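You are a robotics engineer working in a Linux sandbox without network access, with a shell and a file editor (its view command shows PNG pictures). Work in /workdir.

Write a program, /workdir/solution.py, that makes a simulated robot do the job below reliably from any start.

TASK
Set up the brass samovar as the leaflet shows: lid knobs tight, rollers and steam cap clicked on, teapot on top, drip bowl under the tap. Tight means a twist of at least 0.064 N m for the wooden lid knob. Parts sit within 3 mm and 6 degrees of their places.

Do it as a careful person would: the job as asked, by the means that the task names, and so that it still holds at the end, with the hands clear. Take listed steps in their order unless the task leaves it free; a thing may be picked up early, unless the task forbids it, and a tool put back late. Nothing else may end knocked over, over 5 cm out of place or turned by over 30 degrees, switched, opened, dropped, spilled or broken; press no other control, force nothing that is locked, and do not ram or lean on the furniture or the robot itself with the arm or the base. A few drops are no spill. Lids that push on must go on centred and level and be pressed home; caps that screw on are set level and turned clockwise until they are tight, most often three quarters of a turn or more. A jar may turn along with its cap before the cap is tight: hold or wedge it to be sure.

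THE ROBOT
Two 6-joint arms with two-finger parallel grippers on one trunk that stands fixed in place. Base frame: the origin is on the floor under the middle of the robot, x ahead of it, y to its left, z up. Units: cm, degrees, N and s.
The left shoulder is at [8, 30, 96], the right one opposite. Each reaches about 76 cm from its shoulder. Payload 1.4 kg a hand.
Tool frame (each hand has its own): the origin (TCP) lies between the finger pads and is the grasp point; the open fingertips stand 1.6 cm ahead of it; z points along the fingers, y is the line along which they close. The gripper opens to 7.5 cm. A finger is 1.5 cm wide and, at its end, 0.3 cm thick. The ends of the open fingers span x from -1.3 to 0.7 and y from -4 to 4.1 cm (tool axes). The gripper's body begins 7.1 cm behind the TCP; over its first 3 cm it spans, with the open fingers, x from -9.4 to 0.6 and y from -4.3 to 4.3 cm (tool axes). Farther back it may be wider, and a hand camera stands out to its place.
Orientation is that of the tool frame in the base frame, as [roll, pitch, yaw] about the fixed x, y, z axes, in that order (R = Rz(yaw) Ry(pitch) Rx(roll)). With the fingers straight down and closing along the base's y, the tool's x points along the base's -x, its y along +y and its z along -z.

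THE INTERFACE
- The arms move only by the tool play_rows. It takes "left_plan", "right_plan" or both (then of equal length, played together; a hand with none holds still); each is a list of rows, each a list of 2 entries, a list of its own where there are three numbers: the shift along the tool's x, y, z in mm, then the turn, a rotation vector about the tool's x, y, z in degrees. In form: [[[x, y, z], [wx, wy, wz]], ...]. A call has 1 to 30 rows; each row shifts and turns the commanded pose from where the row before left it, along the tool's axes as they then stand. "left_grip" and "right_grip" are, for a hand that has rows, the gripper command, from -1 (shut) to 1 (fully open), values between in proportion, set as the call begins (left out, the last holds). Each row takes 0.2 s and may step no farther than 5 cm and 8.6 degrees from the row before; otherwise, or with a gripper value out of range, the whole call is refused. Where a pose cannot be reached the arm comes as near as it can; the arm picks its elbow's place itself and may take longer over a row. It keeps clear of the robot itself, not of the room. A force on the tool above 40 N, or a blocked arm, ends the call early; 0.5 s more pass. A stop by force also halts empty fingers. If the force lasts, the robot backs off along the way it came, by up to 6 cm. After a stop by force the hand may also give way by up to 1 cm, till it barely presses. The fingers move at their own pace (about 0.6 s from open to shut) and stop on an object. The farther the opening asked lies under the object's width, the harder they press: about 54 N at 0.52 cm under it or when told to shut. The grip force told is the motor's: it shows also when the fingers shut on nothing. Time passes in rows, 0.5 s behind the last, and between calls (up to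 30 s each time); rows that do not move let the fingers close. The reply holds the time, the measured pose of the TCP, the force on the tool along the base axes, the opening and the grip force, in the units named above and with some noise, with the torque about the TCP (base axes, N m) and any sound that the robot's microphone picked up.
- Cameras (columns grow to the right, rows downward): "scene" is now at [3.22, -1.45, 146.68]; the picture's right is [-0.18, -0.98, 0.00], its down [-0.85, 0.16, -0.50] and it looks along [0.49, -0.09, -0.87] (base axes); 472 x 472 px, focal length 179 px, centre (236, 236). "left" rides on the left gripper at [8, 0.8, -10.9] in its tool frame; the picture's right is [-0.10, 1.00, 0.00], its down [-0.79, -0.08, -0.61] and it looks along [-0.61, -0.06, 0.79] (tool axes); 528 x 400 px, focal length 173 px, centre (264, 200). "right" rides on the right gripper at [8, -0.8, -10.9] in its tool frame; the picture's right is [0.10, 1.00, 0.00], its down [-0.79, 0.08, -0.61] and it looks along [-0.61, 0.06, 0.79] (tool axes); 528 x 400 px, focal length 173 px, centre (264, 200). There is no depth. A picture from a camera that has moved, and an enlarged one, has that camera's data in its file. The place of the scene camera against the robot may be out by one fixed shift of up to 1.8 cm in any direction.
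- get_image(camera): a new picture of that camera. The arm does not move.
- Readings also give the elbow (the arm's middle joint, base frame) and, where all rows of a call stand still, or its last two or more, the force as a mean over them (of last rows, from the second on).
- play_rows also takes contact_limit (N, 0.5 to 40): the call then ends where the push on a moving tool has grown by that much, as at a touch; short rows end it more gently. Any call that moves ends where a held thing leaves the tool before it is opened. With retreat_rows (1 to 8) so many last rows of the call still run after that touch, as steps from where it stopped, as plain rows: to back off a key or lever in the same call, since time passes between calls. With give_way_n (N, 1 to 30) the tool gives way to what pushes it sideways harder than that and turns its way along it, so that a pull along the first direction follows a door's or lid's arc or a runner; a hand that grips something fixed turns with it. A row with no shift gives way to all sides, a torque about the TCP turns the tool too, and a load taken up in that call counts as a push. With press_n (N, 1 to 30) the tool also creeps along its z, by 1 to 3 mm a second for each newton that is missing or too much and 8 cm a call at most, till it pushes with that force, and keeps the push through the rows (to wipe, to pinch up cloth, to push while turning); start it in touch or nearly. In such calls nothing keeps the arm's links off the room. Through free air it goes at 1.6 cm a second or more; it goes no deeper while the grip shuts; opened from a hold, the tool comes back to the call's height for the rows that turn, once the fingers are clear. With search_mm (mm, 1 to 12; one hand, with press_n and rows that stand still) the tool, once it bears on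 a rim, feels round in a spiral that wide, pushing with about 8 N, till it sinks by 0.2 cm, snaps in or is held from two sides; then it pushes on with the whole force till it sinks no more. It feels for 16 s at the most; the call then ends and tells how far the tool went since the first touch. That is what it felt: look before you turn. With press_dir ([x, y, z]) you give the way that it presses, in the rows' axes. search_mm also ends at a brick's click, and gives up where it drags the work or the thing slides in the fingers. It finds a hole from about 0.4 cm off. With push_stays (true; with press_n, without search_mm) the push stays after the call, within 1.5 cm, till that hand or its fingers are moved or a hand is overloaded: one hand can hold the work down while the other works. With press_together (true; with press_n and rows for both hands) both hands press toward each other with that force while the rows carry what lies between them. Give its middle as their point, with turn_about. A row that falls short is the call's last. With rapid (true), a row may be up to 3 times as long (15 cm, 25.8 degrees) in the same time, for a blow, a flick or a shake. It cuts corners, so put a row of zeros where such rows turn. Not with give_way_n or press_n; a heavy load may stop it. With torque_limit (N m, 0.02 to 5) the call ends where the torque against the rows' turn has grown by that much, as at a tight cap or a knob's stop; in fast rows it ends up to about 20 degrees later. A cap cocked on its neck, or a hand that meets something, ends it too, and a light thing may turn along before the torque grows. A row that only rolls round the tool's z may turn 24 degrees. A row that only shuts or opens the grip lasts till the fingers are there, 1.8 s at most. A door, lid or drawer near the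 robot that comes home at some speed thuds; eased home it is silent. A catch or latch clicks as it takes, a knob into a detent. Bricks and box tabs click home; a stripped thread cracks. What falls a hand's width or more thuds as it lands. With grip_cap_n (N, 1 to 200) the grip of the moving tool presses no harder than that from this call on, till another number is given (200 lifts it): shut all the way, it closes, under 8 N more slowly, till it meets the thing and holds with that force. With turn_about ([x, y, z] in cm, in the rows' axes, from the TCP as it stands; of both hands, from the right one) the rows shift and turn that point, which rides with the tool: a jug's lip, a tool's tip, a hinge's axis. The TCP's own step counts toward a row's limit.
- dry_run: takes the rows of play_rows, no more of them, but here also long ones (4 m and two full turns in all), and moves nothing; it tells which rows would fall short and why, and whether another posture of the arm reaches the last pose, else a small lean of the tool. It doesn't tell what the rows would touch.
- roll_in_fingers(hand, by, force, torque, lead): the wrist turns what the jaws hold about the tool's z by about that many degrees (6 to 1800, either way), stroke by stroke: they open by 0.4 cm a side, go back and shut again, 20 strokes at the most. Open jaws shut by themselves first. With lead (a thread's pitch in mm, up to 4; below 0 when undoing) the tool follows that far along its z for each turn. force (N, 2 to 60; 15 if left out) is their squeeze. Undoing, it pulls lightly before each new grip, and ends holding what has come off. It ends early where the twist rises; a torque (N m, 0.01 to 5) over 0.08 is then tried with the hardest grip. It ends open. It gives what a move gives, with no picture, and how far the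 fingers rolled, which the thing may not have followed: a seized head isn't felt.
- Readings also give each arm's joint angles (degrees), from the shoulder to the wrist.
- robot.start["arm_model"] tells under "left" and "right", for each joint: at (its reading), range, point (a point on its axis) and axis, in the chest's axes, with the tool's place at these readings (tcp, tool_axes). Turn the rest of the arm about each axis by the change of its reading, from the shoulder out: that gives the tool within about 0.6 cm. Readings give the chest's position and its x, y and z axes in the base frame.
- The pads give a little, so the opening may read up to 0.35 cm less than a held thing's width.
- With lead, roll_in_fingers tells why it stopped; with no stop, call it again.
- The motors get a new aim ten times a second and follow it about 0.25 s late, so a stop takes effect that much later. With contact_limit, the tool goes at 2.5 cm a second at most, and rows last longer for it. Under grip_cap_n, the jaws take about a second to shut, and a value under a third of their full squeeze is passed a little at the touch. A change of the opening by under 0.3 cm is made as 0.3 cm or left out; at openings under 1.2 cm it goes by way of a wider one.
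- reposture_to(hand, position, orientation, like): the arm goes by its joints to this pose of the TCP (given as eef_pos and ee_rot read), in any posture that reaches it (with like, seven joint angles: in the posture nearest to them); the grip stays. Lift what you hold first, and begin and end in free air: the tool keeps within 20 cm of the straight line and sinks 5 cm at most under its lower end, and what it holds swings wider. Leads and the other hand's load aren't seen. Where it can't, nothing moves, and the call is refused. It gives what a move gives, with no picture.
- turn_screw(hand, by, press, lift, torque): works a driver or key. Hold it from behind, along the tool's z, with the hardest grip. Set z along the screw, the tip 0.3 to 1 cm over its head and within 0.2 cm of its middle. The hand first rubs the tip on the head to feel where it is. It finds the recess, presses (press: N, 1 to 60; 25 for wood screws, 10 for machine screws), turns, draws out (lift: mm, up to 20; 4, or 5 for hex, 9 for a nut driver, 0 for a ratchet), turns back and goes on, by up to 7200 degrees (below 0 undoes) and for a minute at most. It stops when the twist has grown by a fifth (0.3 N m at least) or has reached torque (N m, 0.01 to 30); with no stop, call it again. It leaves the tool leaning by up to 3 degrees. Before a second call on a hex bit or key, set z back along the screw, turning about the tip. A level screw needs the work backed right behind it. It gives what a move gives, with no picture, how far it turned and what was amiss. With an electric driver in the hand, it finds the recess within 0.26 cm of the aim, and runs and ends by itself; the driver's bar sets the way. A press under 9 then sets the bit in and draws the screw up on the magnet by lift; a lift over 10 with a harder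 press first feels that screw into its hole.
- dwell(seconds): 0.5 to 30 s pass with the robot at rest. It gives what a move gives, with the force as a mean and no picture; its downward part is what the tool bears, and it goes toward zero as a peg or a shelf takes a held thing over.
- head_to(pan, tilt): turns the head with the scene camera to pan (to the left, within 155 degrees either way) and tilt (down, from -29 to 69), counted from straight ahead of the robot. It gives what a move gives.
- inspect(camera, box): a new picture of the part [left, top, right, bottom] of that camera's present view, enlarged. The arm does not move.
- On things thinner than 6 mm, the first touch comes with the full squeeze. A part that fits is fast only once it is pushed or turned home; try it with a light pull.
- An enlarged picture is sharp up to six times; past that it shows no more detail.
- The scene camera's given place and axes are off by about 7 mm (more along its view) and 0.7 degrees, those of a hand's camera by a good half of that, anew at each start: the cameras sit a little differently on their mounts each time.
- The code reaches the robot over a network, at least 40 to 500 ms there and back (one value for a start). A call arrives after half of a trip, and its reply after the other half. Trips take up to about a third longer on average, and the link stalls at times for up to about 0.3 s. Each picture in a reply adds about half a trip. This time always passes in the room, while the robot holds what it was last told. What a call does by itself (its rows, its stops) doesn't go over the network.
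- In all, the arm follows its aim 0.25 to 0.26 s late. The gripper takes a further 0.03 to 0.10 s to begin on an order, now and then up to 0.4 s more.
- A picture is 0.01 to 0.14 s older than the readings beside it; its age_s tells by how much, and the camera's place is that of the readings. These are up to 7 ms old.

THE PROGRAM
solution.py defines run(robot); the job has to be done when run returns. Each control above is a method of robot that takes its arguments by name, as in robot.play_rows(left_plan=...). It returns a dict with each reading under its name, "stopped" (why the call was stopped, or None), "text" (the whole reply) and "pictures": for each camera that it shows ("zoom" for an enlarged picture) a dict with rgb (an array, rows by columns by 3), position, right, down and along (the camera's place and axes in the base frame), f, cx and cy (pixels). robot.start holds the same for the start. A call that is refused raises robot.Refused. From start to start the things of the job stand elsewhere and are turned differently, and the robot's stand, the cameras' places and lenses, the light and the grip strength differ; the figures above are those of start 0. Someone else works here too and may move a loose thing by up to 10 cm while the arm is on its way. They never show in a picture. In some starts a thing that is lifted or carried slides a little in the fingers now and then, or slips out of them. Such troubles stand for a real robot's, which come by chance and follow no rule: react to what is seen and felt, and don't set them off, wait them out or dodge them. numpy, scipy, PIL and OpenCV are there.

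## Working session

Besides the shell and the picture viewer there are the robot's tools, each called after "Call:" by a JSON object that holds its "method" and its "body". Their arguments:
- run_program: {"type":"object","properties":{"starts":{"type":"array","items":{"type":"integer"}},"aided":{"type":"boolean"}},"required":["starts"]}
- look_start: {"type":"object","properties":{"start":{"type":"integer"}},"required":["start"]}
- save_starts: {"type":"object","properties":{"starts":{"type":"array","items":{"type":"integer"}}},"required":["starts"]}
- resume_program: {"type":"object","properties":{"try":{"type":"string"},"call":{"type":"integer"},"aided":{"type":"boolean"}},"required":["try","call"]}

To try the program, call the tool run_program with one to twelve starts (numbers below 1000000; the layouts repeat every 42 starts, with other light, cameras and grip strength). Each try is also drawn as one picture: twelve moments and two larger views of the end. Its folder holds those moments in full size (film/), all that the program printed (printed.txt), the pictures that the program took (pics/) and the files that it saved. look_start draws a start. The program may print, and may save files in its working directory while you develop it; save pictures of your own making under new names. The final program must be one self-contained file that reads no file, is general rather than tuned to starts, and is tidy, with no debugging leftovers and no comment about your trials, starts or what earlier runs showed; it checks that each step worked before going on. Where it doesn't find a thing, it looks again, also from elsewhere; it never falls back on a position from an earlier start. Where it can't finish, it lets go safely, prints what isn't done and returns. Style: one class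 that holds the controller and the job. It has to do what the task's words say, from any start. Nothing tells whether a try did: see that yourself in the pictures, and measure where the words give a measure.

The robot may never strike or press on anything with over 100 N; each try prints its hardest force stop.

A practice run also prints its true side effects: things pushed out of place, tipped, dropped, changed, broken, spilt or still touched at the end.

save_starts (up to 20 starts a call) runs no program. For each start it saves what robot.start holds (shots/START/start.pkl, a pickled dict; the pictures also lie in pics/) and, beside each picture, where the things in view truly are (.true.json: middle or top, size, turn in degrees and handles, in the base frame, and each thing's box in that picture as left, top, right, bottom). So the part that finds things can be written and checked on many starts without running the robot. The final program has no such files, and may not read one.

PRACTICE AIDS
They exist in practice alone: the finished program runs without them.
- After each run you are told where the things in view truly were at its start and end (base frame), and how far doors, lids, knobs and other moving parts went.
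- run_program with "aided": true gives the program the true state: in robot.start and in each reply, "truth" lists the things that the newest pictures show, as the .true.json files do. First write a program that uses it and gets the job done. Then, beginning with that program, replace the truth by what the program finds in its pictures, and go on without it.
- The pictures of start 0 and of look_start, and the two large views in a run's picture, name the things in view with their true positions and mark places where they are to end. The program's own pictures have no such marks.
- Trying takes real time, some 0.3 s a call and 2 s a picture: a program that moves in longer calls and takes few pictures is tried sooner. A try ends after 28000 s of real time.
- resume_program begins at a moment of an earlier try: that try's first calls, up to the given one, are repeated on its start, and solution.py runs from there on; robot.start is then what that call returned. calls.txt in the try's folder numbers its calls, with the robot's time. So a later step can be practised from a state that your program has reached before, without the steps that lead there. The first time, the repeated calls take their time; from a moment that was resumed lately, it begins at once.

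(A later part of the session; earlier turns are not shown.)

View /workdir/runs/045_start21/film.png

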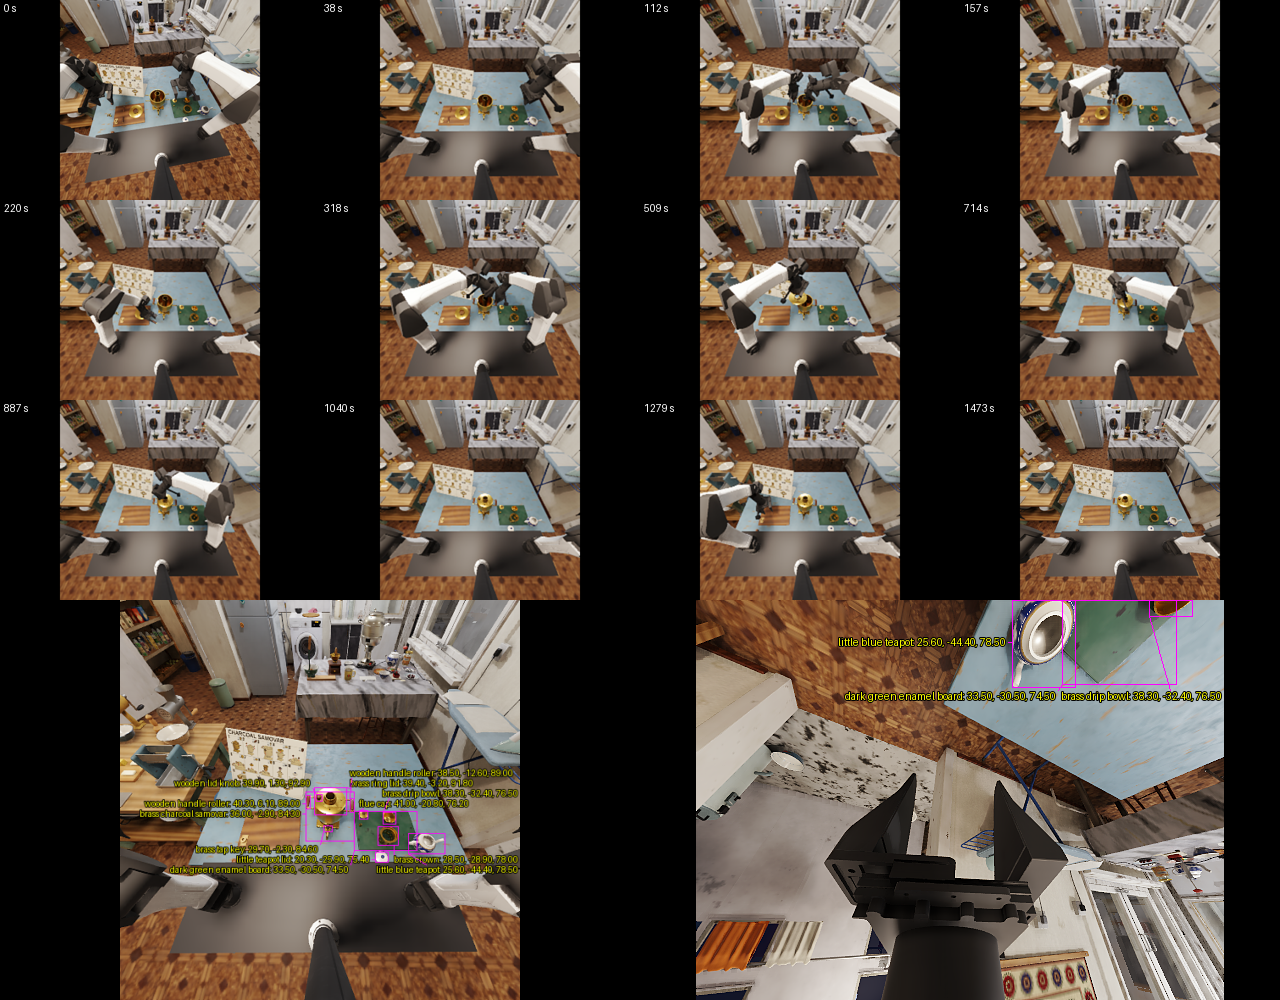

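```bash
cd /workdir; cat vw.py; ls runs/045_start21/pics | grep png | wc -l; ls runs/045_start21/pics | grep png | head -30; ls runs/045_start21/pics | grep png | tail -60; tail -5 runs/045_start21/calls.txt | cut -c1-250
```

```text
"""vw.py RUN patterns... : stack saved views into tmp/a.png"""
import sys,glob,os,numpy as np
from PIL import Image
fs=[f for p in sys.argv[2:] for f in sorted(glob.glob(f'/workdir/runs/{sys.argv[1]}/*{p}*.jpg'))]
ims=[Image.open(f) for f in fs];W=1900;x=y=h=0;pos=[]
for i in ims:
    if x+i.width>W:x=0;y+=h;h=0
    pos.append((x,y));x+=i.width;h=max(h,i.height)
M=Image.new('RGB',(max(p[0]+i.width for p,i in zip(pos,ims)),y+h))
for p,i in zip(pos,ims):M.paste(i,p)
if os.path.exists('/workdir/tmp/a.png'):os.remove('/workdir/tmp/a.png')
M.save('/workdir/tmp/a.png');print([os.path.basename(f) for f in fs])
552
000_left.png
000_right.png
000_scene.png
008_scene.png
009_zoom.png
010_zoom.png
011_zoom.png
012_zoom.png
013_zoom.png
014_zoom.png
015_zoom.png
016_zoom.png
017_zoom.png
018_zoom.png
021_zoom.png
023_zoom.png
024_left.png
030_zoom.png
032_zoom.png
033_right.png
039_left.png
040_zoom.png
041_zoom.png
044_left.png
045_zoom.png
047_zoom.png
052_zoom.png
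055_left.png
056_zoom.png
060_right.png
903_left.png
904_zoom.png
905_zoom.png
906_zoom.png
907_zoom.png
908_zoom.png
909_zoom.png
910_zoom.png
911_zoom.png
912_zoom.png
916_right.png
917_zoom.png
918_zoom.png
919_zoom.png
920_zoom.png
921_zoom.png
922_zoom.png
923_zoom.png
924_zoom.png
925_zoom.png
927_right.png
928_zoom.png
929_zoom.png
930_zoom.png
931_zoom.png
932_zoom.png
933_zoom.png
934_zoom.png
935_zoom.png
936_zoom.png
941_left.png
942_zoom.png
943_zoom.png
944_zoom.png
945_zoom.png
946_zoom.png
947_zoom.png
948_zoom.png
949_zoom.png
950_zoom.png
954_right.png
955_zoom.png
956_zoom.png
957_zoom.png
958_zoom.png
959_zoom.png
960_zoom.png
961_zoom.png
962_zoom.png
963_zoom.png
967_left.png
968_zoom.png
969_zoom.png
970_zoom.png
971_zoom.png
972_zoom.png
973_zoom.png
974_zoom.png
975_zoom.png
976_zoom.png
918 1465.0 s inspect
919 1466.8 s reposture_to
920 1470.3 s play_rows
921 1471.4 s reposture_to
922 1472.4 s reposture_to
```

```bash
cd /workdir; cat src/f_head.py src/g_see.py
```

```text
# ---------------------------------------------------------------- the controller and the job

class Failed(Exception):
    """A step did not work out."""


class Missing(Failed):
    """A part is nowhere to be seen."""


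class Seat:
    """The place of a part on its carrier.

    rims are the heights over that place at which the part enters something. A way is the offsets that
    it passes on coming there. A part stands proud until it is fixed, and is guided if the seat centres it.
    The limits are those of its misfit. Setting it shakes some kinds of parts that were set before.
    askew are other turns at which it may go in, to be turned to its place afterwards.
    """

    def __init__(self, name, kind, carrier, T, rims, fixing=None, ways=None, guided=True, shakes=(), askew=()):
        self.name, self.kind, self.carrier, self.T, self.rims, self.fixing = name, kind, carrier, T, rims, fixing
        self.ways = np.array(ways or [[Z * (rims[0] + 1.5)]])
        self.guided, self.shakes, self.askew = guided, shakes, askew
        self.proud = {'screw': 0.27, 'click': 0.1, None: 0.0}[fixing]
        self.limits = np.array([0.5, 0.5, 12] if fixing else [0.35, 0.26, 4.5])


LIFT, HOVER = 4.0, 0.6  # cm over a grip's place, and over a rim
OFF_CENTRE, MISTURN = 0.18, 3  # cm and degrees by which a part may be off its place
CLICK_FORCE = 26  # N
THREAD, TIGHT_DRAG = 1080, 0.6  # a knob's degrees till it is down, and the cm that it drags the hand when tight
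TRIES = 20  # for each seat
UNDER_TAP = [1.8 * Z - np.outer(np.linspace(5, 0, 5), turn(Z * yaw)[0]) for yaw in (0, -45, 45, -90, 90)]
SEATS = [Seat('left roller', ROLLER, None, pose((-3.15, 9.4, 15), turn(Y * 90)), [1.0], 'click'),
         Seat('right roller', ROLLER, None, pose((-3.15, -9.4, 15), turn(Y * 90)), [1.0], 'click'),
         Seat('tap key', KEY, None, pose((-9.82, 0, 7.6)), [2.1], shakes=(BOWL,), askew=(-55, -28, 28, 55)),
         Seat('ring lid', LID, None, pose((0, 0, 16.6)), [3.5, 0.65], askew=(-56, -28, 28, 56)),
         Seat('left knob', KNOB, LID, pose((0, 4.61, 1.08)), [1.0], 'screw'),
         Seat('right knob', KNOB, LID, pose((0, -4.61, 1.08)), [1.0], 'screw'),
         Seat('steam cap', STEAM_CAP, LID, pose((-4.63, 0, 1.08)), [0.8], 'click', shakes=(LID, KEY)),
         Seat('flue cap', FLUE_CAP, None, pose((0, 0, 19.96)), [0.68]),
         Seat('crown', CROWN, LID, pose((0, 0, 1.07)), [3.8, 1.35], shakes=(LID,)),
         Seat('teapot', TEAPOT, CROWN, pose((0, 0, 5.28)), [0.75], guided=False),
         Seat('teapot lid', TEAPOT_LID, TEAPOT, pose((0, 0, 6.2)), [0.6], shakes=(TEAPOT,)),
         Seat('drip bowl', BOWL, None, pose((-12.9, 0, 0)), [0.0], ways=UNDER_TAP, guided=False,
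              shakes=(KEY, LID, TEAPOT, TEAPOT_LID))]


class SamovarJob:
    """Holds what is known of the robot and the table, and does the job.

    fallen are the kinds of parts that may lie in odd ways. begun are the seats to which a part has been
    brought, and fixed those on which one has clicked or been put on its thread. trims shift the aim at a
    seat against the way in which its part has ended off centre.
    """

    def __init__(self, robot):
        self.robot = robot
        self.arms = Arm('left'), Arm('right')
        self.head = Frame(np.eye(4), parent=Frame(np.eye(4)))
        self.fixtures, self.boards, self.parts, self.refuted, self.casts, self.heard = [], [], [], [], {}, ''
        self.fallen, self.begun, self.fixed = set(), set(), set()
        self.trims = {seat: np.zeros(3) for seat in SEATS}
        self.take(robot.start)
        self.first_readings = {arm: arm.readings for arm in self.arms}

    def other(self, arm):
        return self.arms[arm is self.arms[0]]

    # ------------------------------------------------------------ seeing the table

    def floor(self, points, reach=0.0):
        """The height of the table or board under the points, or within reach of them."""
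        height = np.full(np.shape(points)[:-1], TABLE_HEIGHT)
        for board in self.boards:
            height += (np.abs(apply(inv(board.T), points)[..., :2]) - BOARD_HALF).max(-1) < reach
        return height

    def mosaic(self, arm=None):
        """The table as a hand sees it, or else the head, put together from enlarged pictures."""
        name, camera = (arm.name, arm.camera) if arm else ('scene', self.head)
        lens = Picture(self.robot.start['pictures'][name], camera)
        side, low, high = lens.size // (3 if arm else 6), np.zeros(2, int), lens.size
        if not arm:
            corners = lens.project(np.array(list(itertools.product((18, 78), (-72, 58), (74, 82)))))[0].astype(int)
            low, high = corners.min(0), corners.max(0)
        span = np.minimum(-((low - high) // side), lens.size // side) * side
        low = np.clip(low, 0, lens.size - span)
        us, vs = map(range, low, low + span, side)
        tiles = [[self.enlarged(name, np.r_[u, v, side + [u, v]]) for u in us] for v in vs]
        rgb = np.vstack([np.hstack([tile['rgb'] for tile in row]) for row in tiles])
        return Picture(dict(tiles[0][0], rgb=rgb), camera)

    def enlarged(self, name, box):
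        return self.robot.inspect(camera=name, box=[int(edge) for edge in box])['pictures']['zoom']

    def locate_fixture(self, picture, shape, xs, ys, yaws, step):
        """The best place for an upright thing within the ranges, block by block."""
        best = -1, None
        for x, y in itertools.product(np.arange(xs[0] + 7, xs[1] + 7, 14), np.arange(ys[0] + 7, ys[1] + 7, 14)):
            for yaw in yaws:
                thing = Frame(upright((x, y, TABLE_HEIGHT), yaw), shape)
                picture.things = [thing]
                score = snap([picture], thing, grid_moves(thing.T, (7, 7, 0, 0, 0, 4), (step, step, 1, 1, 1, 2)), step)
                best = max(best, (score, thing), key=first)
        return best[1]

    def find_fixtures(self, picture):
        """Finds the samovar, the boards, the table and the leaflet, and by them the head camera's true pose."""
        coarse = picture.cut(np.array([50, 0, TABLE_HEIGHT]), 200, [], 3)
        self.samovar = self.locate_fixture(coarse, SAMOVAR, (32, 74), (-28, 14), (-9, 0, 9), 0.5)
        x, y = self.samovar.T[:2, 3]
        self.boards = [self.locate_fixture(coarse, shape, (x - 22, x + 6), (y + side - 14, y + side + 14), (-9, 0, 9), 0.6)
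                       for shape, side in ((CUTTING_BOARD, 29), (GREEN_BOARD, -29))]
        self.table = self.locate_fixture(coarse, TABLE, (x - 38, x - 10), (y - 14, y + 14), (0,), 0.7)
        coarse.things = picture.things = [self.samovar, *self.boards, self.table]
        free = {thing: [1, 1, 0, 0, 0, 2] for thing in picture.things}
        fit([coarse], {self.head: [1.3, 1.3, 1.5, 0.7, 0.7, 0.7], **free}, (1, 0.7, 0.5, 0.3))
        for thing in picture.things:
            search([coarse], thing, [0.4, 0.4, 0, 0, 0, 1.5], (0.4, 0.2), 500)
        fit([picture], {self.head: [1.3, 1.3, 1.5, 0.7, 0.7, 0.7], **free}, (0.4, 0.25, 0.15, 0.1, 0.06),
            {self.head: np.eye(4)})
        if min(picture.support(thing)[0] for thing in picture.things[:3]) < 0.45:
            raise Failed('the samovar and its boards were not found')
        x, y = self.boards[0].T[:2, 3]
        self.leaflet = self.locate_fixture(coarse, LEAFLET, (x + 8, x + 36), (y - 12, y + 16), (-18, -9, 0, 9, 18), 0.7)
        self.fixtures = picture.things + [self.leaflet]

    def aloft(self, part):
        return part.middle[2] > TABLE_HEIGHT + 7

    def resting_doubt(self, part, shift, yaw):
        """How far a part's pose may be off, given that it rests on the table or leans on a board's edge."""
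        if self.aloft(part):
            return doubt_about(part, (shift, shift, shift), (4, 4, yaw))
        spread = self.floor(apply(part.world, part.shape.surface[::20]))
        if spread.min() < spread.max():
            return doubt_about(part, (shift, shift, 1.5 * shift), (35 * shift, 35 * shift, yaw))
        lean = 0.5 if abs(part.world[2, 2]) > 0.7 else 4
        return doubt_about(part, (shift, shift, 0.06), (lean, lean, yaw))

    def ground(self, part, picture):
        """Moves a part that seems to float over the table, or to be sunk in it, along the line of sight."""
        points, ray = apply(part.world, part.shape.surface), part.middle - picture.camera.world[:3, 3]
        rise = np.clip(0, (self.floor(points, -0.4) - points[:, 2]).max(), (self.floor(points, 0.3) - points[:, 2]).max())
        if not self.aloft(part):
            part.move(pose(rise * ray / min(ray[2], -0.4 * norm(ray))))

    def rests(self, kind):
        return kind.rests + kind.falls * (kind in self.fallen)

    def guesses(self, picture, kind, spots):
        """The likeliest poses of a kind of part at the spots, by its colour and its edges."""
        size = int(kind.shape.reach * picture.f / norm(spots.mean(0) - picture.camera.world[:3, 3])) + 1
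        share = cv2.blur(picture.coloured(kind.colour).astype(np.float32), (size, size))
        spots = spots[picture.sample(share, spots + Z * min(kind.shape.middle[2], 0.6 * kind.shape.reach)) > 0.1]
        blocks, found = np.floor(spots[:, :2] / 9) @ [1, 1000], []
        for block in np.unique(blocks):
            here = spots[blocks == block]
            for tilt in self.rests(kind):
                for yaw in kind.yaws(tilt, 360 if kind is LID else 20):
                    part = Part(kind, shifted(kind.resting(tilt, yaw), here.mean(0)))
                    picture.things, picture.screens = [part], []
                    found.append((snap([picture], part, shifted(np.eye(4), here - here.mean(0)), 0.2), part))
        chosen = []
        for _, part in sorted(found, key=first, reverse=True):
            near = [other for other in chosen if norm(other.middle - part.middle) < 0.7 * kind.shape.reach]
            if len(near) < 3 and all(angle_between(other.T[:3, 2], part.T[:3, 2]) > 50 for other in near):
                chosen.append(part)
        return chosen[:8]

    def refine(self, pictures, part):
        """Fits a guess closely and returns how sure it is."""
        views = [picture.cut(part.middle, part.shape.reach + 1.5, [part]) for picture in pictures]
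        search(views, part, self.resting_doubt(part, 0.25, 8), (0.2, 0.12, 0.07), 600)
        for shift in (0.25, 0.1):
            self.ground(part, pictures[0])
            fit(views, {part: self.resting_doubt(part, shift, 8)}, (0.6 * shift, 0.08))
        if part.kind.period and part.T[2, 2] > 0.7:
            tries, start = [], part.T
            for yaw in np.arange(0, part.kind.period, 4):
                part.T = start @ upright((0, 0, 0), yaw)
                tries.append((sum(view.support(part)[0] for view in views), part.T))
            part.T = max(tries, key=first)[1]
            fit(views, {part: self.resting_doubt(part, 0.15, 4)}, (0.15, 0.08))
        return np.average([view.score(part) for view in views], weights=[view.support(part)[1] + 1e-3 for view in views])

    def spots(self, picture, step):
        """A grid of the places within reach where a part would show in the picture, clear of the table's edges."""
        xs, ys = np.arange(1, 55, step), np.arange(3.5 - TABLE_SIZE[1] / 2, TABLE_SIZE[1] / 2 - 3.5, step)
        spots = apply(self.table.T, np.stack(np.meshgrid(xs, ys, 0), -1).reshape(-1, 3))
        spots[:, 2] = self.floor(spots)
        near = np.min([norm(spots - arm.shoulder, axis=1) for arm in self.arms], 0) < 76
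        return spots[near & picture.holds(picture.project(spots + Z)[0], 12) & ~picture.hidden(spots + 1.2 * Z)]

    def colour_cast(self, picture):
        """How far the light and the camera shift the table's colour."""
        return np.median(picture.sample(picture.chroma, self.spots(picture, 2)), 0) - [-0.13, -0.02]

    def forget(self, part):
        self.parts = [other for other in self.parts if not other.carried_by(part)]

    def missing(self, kind):
        return KINDS.count(kind) - sum(part.kind is kind for part in self.parts)

    def refutations(self, part):
        """How often a closer look has shown no such part at its place."""
        return sum(other.kind is part.kind and norm(other.middle - part.middle) < 1.5 for other in self.refuted)

    def find_parts(self, picture):
        """Forgets the loose parts that the picture belies, and looks for those that are missing, the larger ones first."""
        picture.things, picture.screens = [], self.fixtures + self.parts
        picture.cast = self.casts[picture.camera] = self.colour_cast(picture)
        near = 200 if picture.camera is self.head else 40
        for part in [part for part in self.parts if not part.parent and not self.aloft(part)]:
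            in_view = picture.support(part)[1] > 30 and norm(part.middle - picture.camera.world[:3, 3]) < near
            if in_view and picture.score(part) < 0.4 and self.refine([picture], part) < 0.33:
                self.forget(part)
        picture.screens = self.fixtures + self.parts
        spots = self.spots(picture, 0.3)
        spots = spots[norm(spots - picture.camera.world[:3, 3], axis=1) < near]
        coarse = picture.cut(spots.mean(0), 200, [], 2)
        for kind in dict.fromkeys(KINDS):
            wanted = self.missing(kind)
            picture.screens = self.fixtures + self.parts
            scored = [(self.refine([picture], part) - 0.1 * self.refutations(part), part)
                      for part in (self.guesses(coarse, kind, spots) if wanted else [])]
            for score, part in sorted(scored, key=first, reverse=True):
                taken = cKDTree(np.vstack([apply(t.world, t.shape.surface) for t in self.parts + [self.samovar]]))
                clash = (taken.query(apply(part.T, part.shape.surface[::5]), distance_upper_bound=0.3)[0] < 0.3).mean()
                if wanted and score > 0.36 and clash < 0.1:
                    self.parts.append(part)
                    picture.screens, wanted = [part], wanted - 1
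                    spots = spots[~picture.hidden(spots + 0.7 * Z)]
```

```bash
cd /workdir; cat src/j_look.py
```

```text
    # ------------------------------------------------------------ looking with the hands

    def picture(self, arm, focus=None, radius=0.0):
        """A new picture from a hand's camera, or the head's if there is no arm; enlarged if there is a focus."""
        name, camera = (arm.name, arm.camera) if arm else ('scene', self.head)
        if focus is None:
            data = self.robot.get_image(camera=name)['pictures'][name]
        else:
            lens = Picture(self.robot.start['pictures'][name], camera)
            pixel, depth = lens.project(focus)
            half = np.clip(radius * lens.f / depth / lens.size[1], 1 / 12, 1 / 2) * lens.size
            pixel = np.clip(pixel, half, lens.size - half)
            data = self.enlarged(name, np.r_[pixel - half, pixel + half])
        screens = [self.leaflet] + [frame for each in self.arms for frame in (each.hand, *each.fingers)]
        screens += [limb for each in self.arms if each is not arm for limb in each.limbs]
        picture = Picture(data, camera, self.fixtures[:4] + self.parts, screens)
        picture.cast = self.casts.get(camera, picture.cast)
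        return picture

    def watchers(self, focus):
        """The arms whose cameras are near a place and face it."""
        spots = [apply(inv(arm.camera.world), focus) for arm in self.arms]
        return [arm for arm, spot in zip(self.arms, spots)
                if norm(spot) < 40 and (abs(spot[:2]) < spot[2] * np.array([1.3, 1])).all()]

    def views(self, focus, radius, count=3):
        """Enlarged pictures from the hands that face a place, and from the head if they are fewer than the count."""
        return [self.picture(arm, focus, radius) for arm in [*self.watchers(focus), None][:count]]

    def calibrate(self, arm):
        """Finds the hand's camera against its own fingers, and then the hand against the table."""
        pictures = []
        for opening, position, lean in ((3.0, (28, 28, 106), 8), (7.5, (30, 16, 102), 22)):
            R = turn(Z * -15 * arm.side) @ turn(Y * (180 - lean))
            self.travel(arm, pose(np.multiply(position, [1, arm.side, 1]), R), opening, 4)
            pictures.append(self.picture(arm, apply(arm.hand.T, -Z), 4.5))
            pictures[-1].things = [Frame(finger.T, finger.shape, arm.hand) for finger in arm.fingers]
            pictures[-1].screens = []
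        given, doubt = arm.camera.T, [0.45, 0.45, 0.45, 0.4, 0.4, 0.4]
        search(pictures, arm.camera, doubt, (0.3, 0.15, 0.08), 1500)
        fit(pictures, {arm.camera: doubt}, (0.1, 0.06, 0.04), {arm.camera: given})
        if np.mean([picture.support(finger)[0] for picture in pictures for finger in picture.things]) < 0.45:
            raise Failed(f'the {arm.name} camera does not show its fingers')
        self.casts[arm.camera] = self.colour_cast(self.register(arm, (1.2, 0.7, 0.4, 0.2)))

    def track_samovar(self):
        """Finds by the head how far the samovar has slid, which it does easily."""
        picture, start = self.picture(None, self.samovar.middle, 15), self.samovar.T
        picture.things, picture.screens = [self.samovar], picture.screens + self.parts
        if picture.support(self.samovar)[1] < 250:
            return
        found, doubt = [(0.35, start)], np.array([0.4, 0.4, 0, 0, 0, 1.5])
        for extent in (0, 3, 11):
            self.samovar.T = start
            moves = grid_moves(start, (extent, extent, 0, 0, 0, 6 * extent ** 0.5), (0.5, 0.5, 1, 1, 1, 3))
            snap([picture], self.samovar, moves, 0.4)
            guess = self.samovar.T
            search([picture], self.samovar, doubt, (0.3, 0.3, 0.15), 600)
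            fit([picture], {self.samovar: 0.7 * doubt}, (0.15, 0.1, 0.06), {self.samovar: guess})
            found.append((picture.support(self.samovar)[0], self.samovar.T))
            if found[-1][0] > 0.56:
                break
        self.samovar.T = max(found, key=first)[1]
        if self.samovar.T is start:
            raise Failed('the samovar is not where it was')

    def register(self, arm, slacks=(0.4, 0.2)):
        """Learns where the hand truly is from its whole picture, and returns that."""
        picture = self.picture(arm)
        picture.screens += self.parts + [self.table]
        picture.things = self.fixtures[:3]
        doubt = arm.hand_doubt()
        search([picture], arm.hand, doubt, slacks, 1000 * len(slacks))
        picture.things = self.fixtures[:4]
        if len(slacks) > 2:
            snap([picture], self.table, grid_moves(self.table.T, (14, 0, 0, 0, 0, 0), (0.2, 1, 1, 1, 1, 1)), 0.3)
        fitted = fit([picture], {arm.hand: doubt, self.table: [0.2, 0.1, 0, 0, 0, 0.1]}, (0.3, 0.15, 0.08),
                     {arm.hand: arm.expected})
        arm.learn(fitted[arm.hand])
        return picture

    def viewpoint(self, arm, probes, rises, distances, avoid=None, posture=None):
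        """A clear pose of the tool whose camera sees the probes, from other heights and farther if need be; or None.

        It looks across the direction to avoid, and leaves the other arm room to get to the posture.
        """
        n, focus, tree = 2000, probes.mean(0), self.obstacles()
        for more in range(4):
            rise = RANDOM.uniform(max(rises[0] - 14 * more, 8), min(rises[1] + 14 * more, 85), n)
            far = RANDOM.uniform(distances[0], distances[1] + 3 * more, n)
            azimuth = heading(focus - arm.shoulder) + RANDOM.uniform(-100, 100, n)
            sight = joint(focus, 2, azimuth) @ joint((0, 0, 0), 1, rise) @ pose(R=np.c_[Y, Z, X])
            cameras = sight @ joint((0, 0, 0), 2, RANDOM.uniform(-25, 25, n)) @ joint((0, 0, 0), 0, -RANDOM.uniform(16, 34, n))
            cameras[:, :3, 3] -= far[:, None] * sight[:, :3, 2]
            tools = cameras @ inv(arm.camera.T)
            q = arm.reach(tools)
            costs = far / 25 + norm(q - arm.q, axis=1) / 400
            if avoid is not None:
                costs += 2 * np.sin(np.radians(azimuth - heading(avoid) + 90)) ** 2
            good = np.flatnonzero(arm.room(q) > 6)
            good = good[np.argsort(costs[good])]
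            if len(good):
                good = good[np.minimum(self.path_clearance(arm, q[good], tree), self.apart(arm, q[good], posture)) > 1.9][:50]
            if len(good) > 4:
                break
        if not len(good):
            return None
        other = self.other(arm)
        screens = [self.samovar, self.leaflet, other.hand, *other.fingers, *other.limbs]
        screens += [part for part in self.parts if part.seat or norm(part.middle - focus) > 1]
        for k in good:
            costs[k] += 3 * hidden_by(screens, cameras[k, :3, 3], probes).mean()
        return tools[good[costs[good].argmin()]]

    def observe(self, pictures, free, slacks=(0.2, 0.1, 0.05), priors=None):
        """Fits the free things and the cameras that took the pictures. The arms learn from it; the head stays."""
        arms = [arm for arm in self.arms if any(picture.camera is arm.camera for picture in pictures)]
        free = {**free, **{arm.hand: arm.hand_doubt() for arm in arms}, self.head: [0.02, 0.02, 0.02, 0.05, 0.05, 0.02]}
        head = self.head.T
        fitted = fit(pictures, free, slacks, priors)
        self.head.T = head
        for arm in arms:
            arm.learn(fitted[arm.hand])

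    def recognise(self, pictures, part):
        """Tries every way in which the part may rest near its place, keeps the best, and returns its score."""
        kind, middle = part.kind, part.middle
        spots = middle + 0.2 * (np.stack(np.mgrid[:15, :15, :1], -1).reshape(-1, 3) - [7, 7, 0])
        spots[:, 2] = self.floor(spots)
        views = [picture.cut(middle, kind.shape.reach + 2, [part], 2) for picture in pictures]
        starts = [part.T]
        for tilt in () if self.aloft(part) else self.rests(kind):
            found = []
            for yaw in kind.yaws(tilt, 360 if kind is LID else 15):
                part.T = shifted(kind.resting(tilt, yaw), spots.mean(0))
                found.append((snap(views, part, shifted(np.eye(4), spots - spots.mean(0)), 0.12), part.T))
            starts += [T for _, T in sorted(found, key=first, reverse=True)[:3]]
        found = []
        for part.T in starts:
            found.append((self.refine(pictures, part), part.T))
        score, part.T = max(found, key=first)
        return score

    def refute(self, part):
        self.forget(part)
        self.refuted.append(part)
        raise Failed(f'the {part.kind.name} is not where it seemed')

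    def examine(self, part):
        """Takes a close look at a loose part from above."""
        arm = self.look_at(apply(part.T, part.shape.surface[::40]), (40, 60), (19, 25))
        pictures = [self.picture(each, part.middle, part.shape.reach + 2) for each in (arm, None)]
        if self.recognise(pictures, part) < 0.3:
            self.refute(part)
        part.examined = True
        return pictures

    def look_at(self, probes, rises, distances):
        """Takes a hand, the nearer if it can, to look at the probes, and returns its arm."""
        for arm in self.arms[::-1 if probes[:, 1].mean() < 0 else 1]:
            self.park(self.other(arm))
            tool = self.viewpoint(arm, probes, rises, distances)
            if tool is not None:
                self.travel(arm, tool, pace=4)
                self.register(arm)
                return arm
        raise Failed('no hand finds a place to look from')

    def loose(self, kind):
        """The loose parts of a kind. If none is known, the hands look over the table for one."""
        x, y = self.samovar.T[:2, 3]
        for spot in ((x - 9, y - 28), (x - 9, y + 28), (x - 20, y), (x + 2, y - 15), (x + 2, y + 15), (30, -48), (30, 45), None):
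            found = [part for part in self.parts if part.kind is kind and not part.seat]
            if found:
                return found
            self.fallen.add(kind)
            if spot:
                self.find_parts(self.mosaic(self.look_at(np.array([[*spot, TABLE_HEIGHT + 2]]), (45, 75), (24, 30))))
        self.refuted = []
        raise Missing(f'no {kind.name} is in sight')
```

```bash
cd /workdir; cat src/k_job.py
```

```text
    # ------------------------------------------------------------ handling parts

    def hover(self, arm, tool, opening, height=LIFT):
        """Takes an empty hand over a pose, with the other out of the way."""
        self.park(self.other(arm))
        self.travel(arm, shifted(tool, height * Z), opening)
        self.register(arm)

    def sight(self, arm, part):
        """Fits a loose part and the hand near it to a new picture."""
        picture = self.picture(arm, part.middle, part.shape.reach + 1.5)
        view, start = picture.cut(part.middle, 2 * part.shape.reach + 3, [part]), part.T
        search([view], part, self.resting_doubt(part, 0.2, 3), (0.15, 0.08), 800)
        if view.score(part) < 0.3:
            self.recognise([picture], part)
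            start = part.T
        self.observe([picture], {part: self.resting_doubt(part, 0.15, 4)}, (0.12, 0.08, 0.05), {part: start})
        if view.score(part) < 0.22:
            self.refute(part)
        return picture

    def pick(self, arm, part, hold, tool):
        """Takes a loose part and lifts it, unless it lies otherwise than was thought; tells whether it did."""
        kind = part.kind
        grip, planned = kind.grips[hold], tool @ inv(kind.tools[hold])
        part.setbacks[self.arms.index(arm), hold] += 0.4
        self.hover(arm, tool, grip.opening)
        for height in (2, 0.1):
            self.sight(arm, part)
            part.T = kind.nearest(part.T, planned)
            if norm(apply(part.T, grip.middle) - apply(planned, grip.middle)) > 1 or norm(rotvec(part.T @ inv(planned))) > 15:
                part.examined = False
                self.back_off(arm, 2 * Z)
                return False
            self.follow(arm, [arm.reach(shifted(part.T @ kind.tools[hold], height * Z))], 0.8)
        self.settle(arm, part.T @ kind.tools[hold], within=0.18)
        self.lower(arm, shifted(part.T @ kind.tools[hold], -grip.sink * Z), Z)
        self.grip(arm, 0)
        part.examined = False
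        if abs(arm.width - grip.width) > 0.5 or arm.width < 0.05:
            self.grip(arm, grip.opening)
            if self.aloft(part):
                self.refute(part)
            raise Failed(f'the fingers missed the {kind.name}')
        part.attach(arm.hand)
        part.T[1, 3] -= apply(part.T, grip.middle)[1]
        arm.held, arm.grasp, arm.chances = part, grip, 2
        self.withdraw(arm)
        self.check_hold(arm)
        return True

    def lose(self, arm):
        """Takes note that the held part has slipped out."""
        self.fallen.add(arm.held.kind)
        self.forget(arm.held)
        arm.held = None

    def hold_doubt(self, arm, scale=1.0):
        """How far a held part's pose may be off: it slides on the pads and swings between them."""
        A = inv(adjoint(arm.held.T)) @ adjoint(pose(Z * arm.grasp.depth))
        return A @ np.diag((scale * np.array([0.2, 0.06, 0.2, 3, 5, 3])) ** 2) @ A.T

    def check_hold(self, arm):
        """Sees how the part lies in the fingers."""
        part = arm.held
        if arm.width < 0.05:
            self.lose(arm)
            raise Failed(f'the {part.kind.name} has slipped out')
        view = self.picture(arm, part.middle, part.shape.reach + 1.5).cut(part.middle, 2 * part.shape.reach + 3, [part])
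        seek([view], part, self.hold_doubt(arm), -0.03)
        seek([view], part, self.hold_doubt(arm, 2.5))
        return view

    def carry(self, arm, choose):
        """Takes the held part to the start of a way to a place, both chosen anew if it slides; returns the two."""
        part = arm.held
        for _ in range(3):
            (place, way), before = choose(), part.T
            self.travel(arm, shifted(place, way[0]) @ inv(part.T))
            self.register(arm)
            self.check_hold(arm)
            if norm(rotvec(part.kind.nearest(part.T, before) @ inv(before))) < 6:
                break
        return place, way

    def release(self, arm):
        """Lets go of the held part and backs off."""
        arm.held.attach(None)
        arm.held = None
        self.bear(arm)
        self.grip(arm, arm.grasp.opening)
        self.withdraw(arm)

    def put_down(self, arm, stop=None):
        """Stands the held part on the table, at the stop if one is given."""
        part, way = arm.held, [LIFT * Z]
        stop, _ = self.carry(arm, lambda: (self.easy_stop(arm), way) if stop is None else self.best_twin(arm, [(stop, way, 0)]))
        tip = apply(part.T, part.shape.middle)
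        self.settle(arm, shifted(stop, 0.6 * Z) @ inv(part.T), tip)
        self.lower(arm, shifted(stop, -0.15 * Z) @ inv(part.T), tip)
        self.release(arm)

    def fetch(self, part, seat=None):
        """Brings a loose part into a hand, one that can set it on the seat if that is given, and returns that arm."""
        self.uncover(part)
        for _ in range(6):
            if not part.examined:
                self.examine(part)
            cost, arm, hold, tool, stop = self.plan(part, seat)
            if not np.isfinite(cost):
                self.make_room(part)
            elif self.pick(arm, part, hold, tool):
                if stop is None:
                    return arm
                self.put_down(arm, stop)
        raise Failed(f'no grip gets hold of the {part.kind.name}')

    def make_room(self, part):
        """Moves a part from where no way leads on. If no grip reaches it, a neighbour is moved, or it is raked out."""
        neighbours = [other for other in self.parts if other is not part and not other.parent and not other.moved_aside
                      and norm(other.middle - part.middle) < 20]
        for other in [part, *neighbours]:
            self.scene = self.obstacles(part, other)
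            if np.isfinite(self.hold_costs(part.kind, part.T, [LIFT * Z])[0].min()) and np.isfinite(self.plan(other)[0]):
                other.moved_aside = True
                return self.put_down(self.fetch(other))
        part.examined = False
        self.rake(part)

    def rake(self, part):
        """Pushes a part that lies in a corner out into the open, with the shut fingers."""
        arm, tool, push = self.raking(part)
        back, planned = -LIFT * tool[:3, 2], part.middle
        self.hover(arm, shifted(tool, back), 0, 0)
        self.sight(arm, part)
        if norm(part.middle - planned) < 1:
            tool = shifted(tool, (part.middle - planned) * [1, 1, 0])
            self.sweep_arc(arm, shifted(tool, np.linspace(back, 0 * Z, 10)))
            self.settle(arm, tool, within=0.2)
            self.sweep_arc(arm, shifted(tool, np.linspace(0 * Z, push, 20)))
            part.move(pose(4 * unit(push)))
            self.fallen.add(part.kind)
            self.back_off(arm, back)
        self.grip(arm, 4)

    def covers(self, part):
        """The parts that stand loosely on a part, whether they sit right or not."""
        kinds = [seat.kind for seat in SEATS if seat.carrier is part.kind and self.aloft(part)]
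        return [other for other in self.parts if other.kind in kinds and self.aloft(other)
                and (not other.parent or other.parent is part and not other.seat.fixing)]

    def uncover(self, part):
        """Takes off what stands loosely on a part, and puts it down."""
        for cover in self.covers(part):
            cover.unset()
            self.put_down(self.fetch(cover))

    # ------------------------------------------------------------ setting parts

    def watch(self, arm, seat):
        """Measures the held part against its seat, from its own hand and from the other."""
        part, carrier = arm.held, self.carrier(seat)
        pictures = self.views((part.middle + apply(self.goal(seat), part.shape.middle)) / 2, part.shape.reach + 2.5, 2)
        free = {part: self.hold_doubt(arm, 0.7)}
        if carrier is not self.samovar:
            free[carrier] = [0.05, 0.05, 0.03, 0.3, 0.3, 1]
        self.observe(pictures, free)
        if seek(pictures, part, self.hold_doubt(arm, 2.5)):
            self.observe(pictures, free)
        return pictures

    def present(self, arm, seat):
        """Brings the held part along a way to its seat, with the other hand looking on if there is room."""
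        part, other = arm.held, self.other(arm)
        place, way = self.carry(arm, lambda: self.best_twin(arm, self.goals(seat)))
        arm.twin = inv(self.goal(seat)) @ shifted(place, self.trims[seat])
        probes = apply(part.world, part.shape.surface[::20])
        probes = np.vstack([probes, probes - way[0] + seat.rims[-1] / 2 * Z])
        tool = self.viewpoint(other, probes, (8, 42), (20, 32), part.middle - arm.camera.world[:3, 3],
                              arm.reach(place @ inv(part.T)))
        if tool is not None:
            self.travel(other, tool, pace=4)
            self.register(other)
        self.watch(arm, seat)
        if len(way) > 1:
            self.follow(arm, [arm.reach(shifted(self.seat_tool(arm, seat, 0)[0], way[-1]))], 1)

    def seat_tool(self, arm, seat, height):
        """The tool's pose that holds the part so high over its seat, and the part's lead in the tool's axes."""
        part = arm.held
        tool = shifted(self.goal(seat) @ arm.twin, height * Z) @ inv(part.T)
        if norm(rotvec(tool @ inv(arm.hand.T))) > 14:
            raise Failed(f'the {seat.name} has slid in the fingers')
        return tool, apply(part.T, part.kind.lead)

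    def seat_offset(self, part, seat):
        """How far the part's lead is from its place."""
        return apply(part.world, part.kind.lead) - apply(self.goal(seat), part.kind.lead)

    def misfit(self, part, seat):
        """How far a part is off its seat: sideways and upward in cm, and its tilt in degrees."""
        goal = self.goal(seat)
        tilt, shift = angle_between(part.world[:3, 2], goal[:3, 2]), part.middle - apply(goal, part.shape.middle)
        return np.array([norm(shift[:2]), abs(shift[2]), min(tilt, 180 - tilt) if part.kind.reversible else tilt])

    def misturn(self, part):
        """By how many degrees a part is turned from its place."""
        period = part.kind.period
        return wrap(heading((inv(self.goal(part.seat)) @ part.world)[:3, 0]), period) if period else 0

    def snapped(self):
        return 'snap' in self.heard or 'click' in self.heard

    def enter(self, arm, seat, rim, stray):
        """Aims the held part, off by the stray, and lowers it past a rim; tells whether it went in."""
        part = arm.held
        leeway = (10, 2, 0.4) if part.kind.reversible else (1.2, 1.2, 1.2 if part.kind.period else 10)
        self.settle(arm, *self.seat_tool(arm, seat, rim + HOVER), 0.35)
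        for _ in range(3):
            self.watch(arm, seat)
            astray = norm(self.seat_offset(part, seat) - (rim + HOVER) * Z) > 0.7 or self.misfit(part, seat)[2] > 3
            if astray:
                self.settle(arm, *self.seat_tool(arm, seat, rim + HOVER), 0.35)
            tool, tip = self.seat_tool(arm, seat, rim)
            if not self.aim(arm, shifted(tool, stray), tip, leeway) and not astray:
                break
        height = max(rim - 1, seat.proud - 0.1, 0)
        self.lower(arm, *self.seat_tool(arm, seat, height))
        offset = self.seat_offset(part, seat)
        return self.snapped() or offset[2] < max(height, seat.proud) + 0.25 and norm(offset[:2]) < 0.5

    def bed(self, arm, seat):
        """Eases a part that has gone in all the way down; tells whether it is seen to be in place."""
        for push in (2, 4, 6):
            if push == 2 and seat.fixing or self.seat_offset(arm.held, seat)[2] > seat.proud + 0.15:
                self.follow(arm, [arm.reach(self.seat_tool(arm, seat, 0)[0])], 0.7, push=-push * Z, lead=0.5, free=False)
        if arm.push.any():
            self.bear(arm, -0.5 * Z)
        self.watch(arm, seat)
        offset = self.seat_offset(arm.held, seat) - self.trims[seat]
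        if offset[2] < -0.7:
            raise Failed(f'the {seat.name} does not meet its seat')
        return self.snapped() or norm(offset[:2]) < 0.8 * (seat.limits[0] if seat.guided else OFF_CENTRE) and (
            offset[2] < seat.proud + 0.3)

    def insert(self, arm, seat):
        """Brings the held part down to its seat; where it lands on a rim or off its place, it is aimed again."""
        for rim in seat.rims:
            misses, stray = 0, np.zeros(3)
            for _ in range(8):
                if not self.enter(arm, seat, rim, 0.03 * misses * turn(Z * 137 * misses)[0] if seat.guided else stray):
                    misses += 1
                elif rim != seat.rims[-1] or self.bed(arm, seat):
                    break
                else:
                    stray = np.clip(stray + (self.trims[seat] - self.seat_offset(arm.held, seat)) * [0.5, 0.5, 0], -0.4, 0.4)
            else:
                raise Failed(f'the {seat.name} does not go in')

    def holds_fast(self, arm):
        """Tries the held part with a light pull."""
        height = arm.hand.T[2, 3]
        self.follow(arm, [arm.q - np.eye(6)[1] * 0.9], 0.5, lead=1.3, free=False)
        rise = arm.hand.T[2, 3] - height
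        self.follow(arm, [arm.q + np.eye(6)[1] * 1.1 * rise], 0.5, free=False)
        return rise < 0.4

    def click(self, arm, seat):
        """Presses the held part ever harder until it catches."""
        way, strength = self.pressing(arm, arm.q)
        for push in np.arange(4, min(strength, 32) + 0.1, 2):
            if not self.snapped():
                self.bear(arm, push * way)
        self.bear(arm)
        if not self.snapped() and not self.holds_fast(arm):
            raise Failed(f'the {seat.name} does not click')

    def choose_part(self, seat):
        """The part to set next. One that went missing on its way to the seat is looked for there too."""
        if seat in self.begun and self.missing(seat.kind):
            self.begun.remove(seat)
            self.parts.append(Part(seat.kind, shifted(self.goal(seat), seat.proud * Z)))
        loose = self.loose(seat.kind)
        loose = [part for part in loose if self.aloft(part)] or loose
        return min(loose, key=lambda part: self.plan(part, seat)[0]) if loose[1:] else loose[0]

    def set_part(self, seat):
        """Sets a part on its seat, unless it is found to be fixed there already."""
        arm = next((arm for arm in self.arms if arm.held), None)
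        part = arm.held if arm else self.choose_part(seat)
        if not arm and seat in self.fixed and self.aloft(part):
            self.examine(part)
            if (self.misfit(part, seat) < seat.limits).all():
                return part.set(seat, self.carrier(seat))
        arm = arm or self.fetch(part, seat)
        self.begun.add(seat)
        self.heard = ''
        try:
            self.present(arm, seat)
            self.insert(arm, seat)
            if seat.fixing == 'click':
                self.click(arm, seat)
        except Failed:
            if not (arm.held and seat.fixing == 'click' and self.snapped()):
                raise
        if seat.fixing:
            self.fixed.add(seat)
        try:
            self.release(arm)
        finally:
            part.set(seat, self.carrier(seat))

    # ------------------------------------------------------------ checking parts

    def sits(self, part, slack):
        """Looks at a part that has been let go on its seat, and tells whether it sits right, its turn aside."""
        lid = part.parent if part.seat.fixing else part
        if lid is self.carrier(SEATS[4]) is not self.samovar:
            self.lid_turn(lid)
        else:
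            self.track_samovar()
        pictures = self.views(part.middle, part.shape.reach + 2.5)
        self.ground(part, pictures[0])
        free = {part: doubt_about(part, [0.15] * 3, [2, 2, 4]) if self.aloft(part) else self.resting_doubt(part, 0.15, 4)}
        self.observe(pictures, free)
        if seek(pictures, part, doubt_about(part, [0.3] * 3, [4, 4, 15])):
            self.observe(pictures, free)
        seen = any(support > 0.33 and count > 15 for support, count in (picture.support(part) for picture in pictures))
        return seen and (self.misfit(part, part.seat) < slack * part.seat.limits).all()

    def centred(self, part, slack):
        """Tells whether a part is near enough to its place, from the head's free view of it lying flat on its seat."""
        for arm in self.arms:
            self.park(arm)
        self.track_samovar()
        picture = self.picture(None, part.middle, part.shape.reach + 2.5)
        picture.things, picture.screens = [part], picture.things + picture.screens
        height = TABLE_HEIGHT + sum(other.seat.T[2, 3] for other in self.parts if part.carried_by(other))
        x, y, _ = apply(part.world, Z * part.shape.middle[2])
        part.move(upright((x, y, height), heading(part.world[:3, 0])) @ inv(part.world))
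        fit([picture], {part: doubt_about(part, (0.3, 0.3, 0), (0, 0, 3))}, (0.2, 0.1, 0.05))
        offset = self.seat_offset(part, part.seat) * [1, 1, 0]
        if norm(offset) > slack * OFF_CENTRE:
            self.trims[part.seat] = np.clip(self.trims[part.seat] - 0.35 * offset, -0.12, 0.12)
        return norm(offset) <= slack * OFF_CENTRE

    def shake(self, seat):
        """Notes that the parts which work at this seat may have shaken are to be checked again."""
        for part in self.parts:
            part.checked &= part.kind not in seat.shakes

    def confirm(self, part):
        """Makes sure that a part sits right, by a second look if need be, and turns it to its place."""
        seat, probes = part.seat, apply(part.world, part.shape.surface[::20])
        screens = [thing for thing in [self.samovar, *self.parts] if thing is not part]
        if all(hidden_by(screens, arm.camera.world[:3, 3], probes).mean() > 0.7 for arm in self.watchers(part.middle)):
            self.look_at(probes, (30, 60), (19, 25))
        for _ in range(6):
            slack = 1.3 if self.covers(part) else 1
            sits = self.sits(part, slack)
            if not sits or abs(self.misturn(part)) > slack * MISTURN and part.kind is not LID:
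                self.look_at(probes, (30, 60), (19, 25))
                sits = self.sits(part, slack)
            if not (sits and (seat.guided or self.centred(part, slack))):
                part.unset()
                raise Failed(f'the {seat.name} does not sit right')
            if abs(self.misturn(part)) < slack * MISTURN:
                part.checked = True
                return
            self.uncover(part)
            self.shake(seat)
            self.turn_home(part)
        raise Failed(f'the {seat.name} does not turn to its place')

    def turn_home(self, part):
        """Turns a part toward its place where it stands."""
        kind, angle = part.kind, np.clip(-self.misturn(part), -30, 30)
        moves = np.array([turned(np.eye(4), Z * share * angle, part.world[:3, 3]) for share in np.linspace(0, 1, 9)])
        grip, self.scene = kind.grips[0], self.obstacles(part)
        costs, tools = self.hold_costs(kind, part.world, [LIFT * Z], [each is grip for each in kind.grips])
        tree = self.obstacles(*(other for other in self.parts if other.carried_by(part)))
        costs += [self.reach_costs(arm, moves[-1] @ poses, np.full(len(poses), grip.opening), [], tree)
                  for arm, poses in zip(self.arms, tools)]
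        if not np.isfinite(costs.min()):
            raise Failed(f'there is no room to turn the {kind.name}')
        side, hold = np.unravel_index(costs.argmin(), costs.shape)
        arm, tool = self.arms[side], tools[side, hold]
        self.hover(arm, tool, grip.opening)
        self.settle(arm, shifted(tool, 2 * Z), within=0.5)
        self.follow(arm, [arm.reach(tool)], 0.8)
        self.settle(arm, tool, within=0.18)
        self.grip(arm, 0, 12)
        start = shifted(tool, Z * (arm.hand.T[2, 3] - tool[2, 3]))
        self.sweep_arc(arm, moves @ start)
        beyond = np.clip(angle - rotvec(arm.hand.T @ inv(start))[2], -3, 3)
        if abs(beyond) > 1.2:
            self.sweep_arc(arm, [arm.hand.T, turned(moves[-1] @ start, Z * beyond / 2, part.world[:3, 3])])
        part.move(moves[-1])
        self.bear(arm)
        self.grip(arm, grip.opening)
        self.back_off(arm, LIFT * Z)

    # ------------------------------------------------------------ screwing

    def lid_turn(self, lid):
        """Measures by how many degrees the lid has turned from its place."""
        self.track_samovar()
        pictures = self.views(lid.middle + Z, 8)
        for extent in (45, 12):
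            snap(pictures, lid, grid_moves(lid.world, (0, 0, 0, 0, 0, extent), np.ones(6)), 0.15)
            self.observe(pictures, {lid: [0.03, 0.03, 0.02, 0.2, 0.2, 2]}, (0.15, 0.07))
        return self.misturn(lid)

    def twirl(self, arm, knob, tools, firm):
        """Turns a knob by one stroke, and returns how far it has dragged the hand.

        It runs down in a light grip, which slips before the samovar would rock; then the grip is firm.
        """
        tip, step, last, drag = Z * TURNING.depth, 0, len(tools) - 1, 0.0
        self.settle(arm, tools[0], tip, 0.4)
        self.grip(arm, 0, np.clip(14 + (knob.turned - THREAD) / 80, 14, 20) if firm else 2)
        start, onward = apply(arm.hand.T, tip), unit(np.cross(knob.middle - knob.parent.middle, Z))
        tools = shifted(tools, Z * (start - apply(tools[0], tip))[2])
        while step < last and drag < TIGHT_DRAG + 0.35:
            if abs(arm.width - TURNING.width) > 0.4:
                knob.checked = False
                raise Failed(f'the fingers lost the {knob.seat.name}')
            onto = min(step + (last if not firm else 3 if drag < 0.4 else 1), last)
            self.sweep_arc(arm, tools[step:onto + 1], push=-0.5 * Z)
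            step, drag = onto, firm * (apply(arm.hand.T, tip) - start) @ onward
        knob.turned += 5 * step
        knob.T = shifted(knob.seat.T, Z * knob.seat.proud * max(1 - knob.turned / THREAD, 0))
        if drag > 0.3:
            knob.parent.move(turned(np.eye(4), -Z * np.degrees(drag / 4.6), knob.parent.middle))
            self.bear(arm)
        self.grip(arm, TURNING.opening, 8)
        return step, drag

    def tighten(self, knob):
        """Screws a knob down, stroke by stroke, until it is tight or the lid has to be turned back.

        The joints' friction hides so small a twist as is asked. But a tight knob takes the loose lid along.
        It then drags the hand against the arm's springiness, or slips in the firm grip; either takes well
        over that twist. A long drag counts as two signs of stalling, a wide turn of the lid as one.
        """
        lid, seat = knob.parent, knob.seat
        before, lid.checked = self.lid_turn(lid), False
        arm, stroke = self.stroke(knob)
        step = len(stroke) // 2

        def tools():
            return shifted(stroke, self.goal(seat)[:3, 3])

        self.hover(arm, tools()[step], TURNING.opening, 2.5)
        self.settle(arm, shifted(tools()[step], 2 * Z), Z * TURNING.depth, 0.6)
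        self.follow(arm, [arm.reach(tools()[step])], 0.8)
        for count in range(1600 // (5 * len(stroke))):
            firm = knob.turned > THREAD - 80
            back = tools()[[step, *range(step, -1, -1), 0]]
            self.sweep_arc(arm, [back[0], *shifted(back, 0.55 * Z), shifted(back[-1], 0.2 * Z), back[-1]])
            step, drag = self.twirl(arm, knob, tools(), firm)
            if knob.turned > THREAD - 80 or count % 2:
                after = self.lid_turn(lid)
                knob.stalls += firm * (2 if drag > TIGHT_DRAG and before - after > 7 else before - after > 10)
                before = after
                if knob.stalls >= 2 or abs(after) > 18:
                    break
        self.back_off(arm, 2.5 * Z - 2 * arm.hand.T[:3, 2])
        self.confirm(knob)
        sunk = self.seat_offset(knob, seat)[2] < 0.17
        knob.fast = knob.stalls >= (2 if sunk else 4)
        if knob.turned > 2 * THREAD and not sunk and knob.stalls < 2:
            knob.unset()
            self.fixed.discard(seat)
            raise Failed(f'the thread of the {seat.name} does not catch')

    # ------------------------------------------------------------ the job

    def begin(self):
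        """Parks the arms, finds what is on the table and learns the errors of arms and cameras."""
        for arm in self.arms:
            arm.camera.T = inv(arm.links(self.first_readings[arm])[6]) @ camera_pose(self.robot.start['pictures'][arm.name])
            self.resync(arm)
            self.follow(arm, [arm.PARKED], 4, 7.5)
        self.take(self.robot.head_to(pan=RANDOM.uniform(-4, 4), tilt=RANDOM.uniform(54, 58)))
        self.head.parent.T = camera_pose(self.robot.get_image(camera='scene')['pictures']['scene'])
        picture = self.mosaic()
        self.find_fixtures(picture)
        for arm in self.arms:
            self.calibrate(arm)
            self.park(arm)
        self.find_parts(picture)

    def seated(self, seat):
        return next((part for part in self.parts if part.seat is seat), None)

    def open_seats(self):
        """The seats, in the leaflet's order, whose parts are yet to be set, checked or tightened."""
        return [seat for seat in SEATS if not ((part := self.seated(seat)) and part.checked and part.fast)]

    def do_step(self, seat):
        """Sets, checks and tightens a part."""
        if not self.seated(seat):
            self.set_part(seat)
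            self.shake(seat)
        part = self.seated(seat)
        if not part.checked:
            self.confirm(part)
        if not part.fast:
            self.tighten(part)

    def clear_hand(self, arm, keep=None):
        """Frees a hand from whatever it is at. What it holds is put down, unless it is of the kind to keep."""
        self.resync(arm)
        if arm.held and arm.width < 0.05:
            self.lose(arm)
        if not arm.held and arm.width < 6:
            self.grip(arm, arm.width + 1)
        if self.path_clearance(arm, arm.q[None], self.obstacles())[0] < 1 or self.under_tap(arm):
            self.withdraw(arm, LIFT * Z if arm.held else 2.5 * Z - 1.5 * arm.hand.T[:3, 2])
        if arm.held:
            arm.chances -= 1
            if arm.held.kind is not keep or arm.chances < 0:
                self.put_down(arm)
        if not arm.held:
            self.park(arm)

    def recover(self, seat):
        """Clears the hands after a step has failed, and looks where things are now."""
        for arm in sorted(self.arms, key=lambda arm: bool(arm.held)):
            self.clear_hand(arm, seat.kind)
        self.track_samovar()
        picture = self.picture(None, self.samovar.middle + 5 * Z, 18)
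        for part in self.parts:
            support, count = picture.support(part)
            part.checked &= count < 25 or support > 0.22
        if len(self.parts) < len(KINDS) and not any(arm.held for arm in self.arms):
            self.find_parts(self.mosaic())

    def run(self):
        """Does the job in the leaflet's order, tries again where a step fails, and tells what isn't done."""
        tries, troubled, troubles = Counter(), False, (Failed, self.robot.Refused, ValueError, LookupError, cv2.error)
        while self.open_seats() and tries[seat := self.open_seats()[0]] < TRIES:
            tries[seat] += 1
            try:
                if not self.parts:
                    self.begin()
                elif troubled:
                    self.recover(seat)
                troubled = False
                self.do_step(seat)
                if seat not in self.open_seats():
                    print(f'The {seat.name} is in place.')
            except troubles as trouble:
                troubled = True
                tries[seat] += 6 * isinstance(trouble, Missing)
                self.report(trouble)
        for arm in sorted(self.arms, key=lambda arm: bool(arm.held)) if self.parts else ():
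            try:
                self.clear_hand(arm)
            except troubles as trouble:
                self.report(trouble)
        left = ', '.join(seat.name for seat in self.open_seats())
        print(f'Not done: {left}.' if left else 'The samovar is set up.')

    def report(self, trouble):
        print(f'Trouble: {trouble}.')


def run(robot):
    SamovarJob(robot).run()
```

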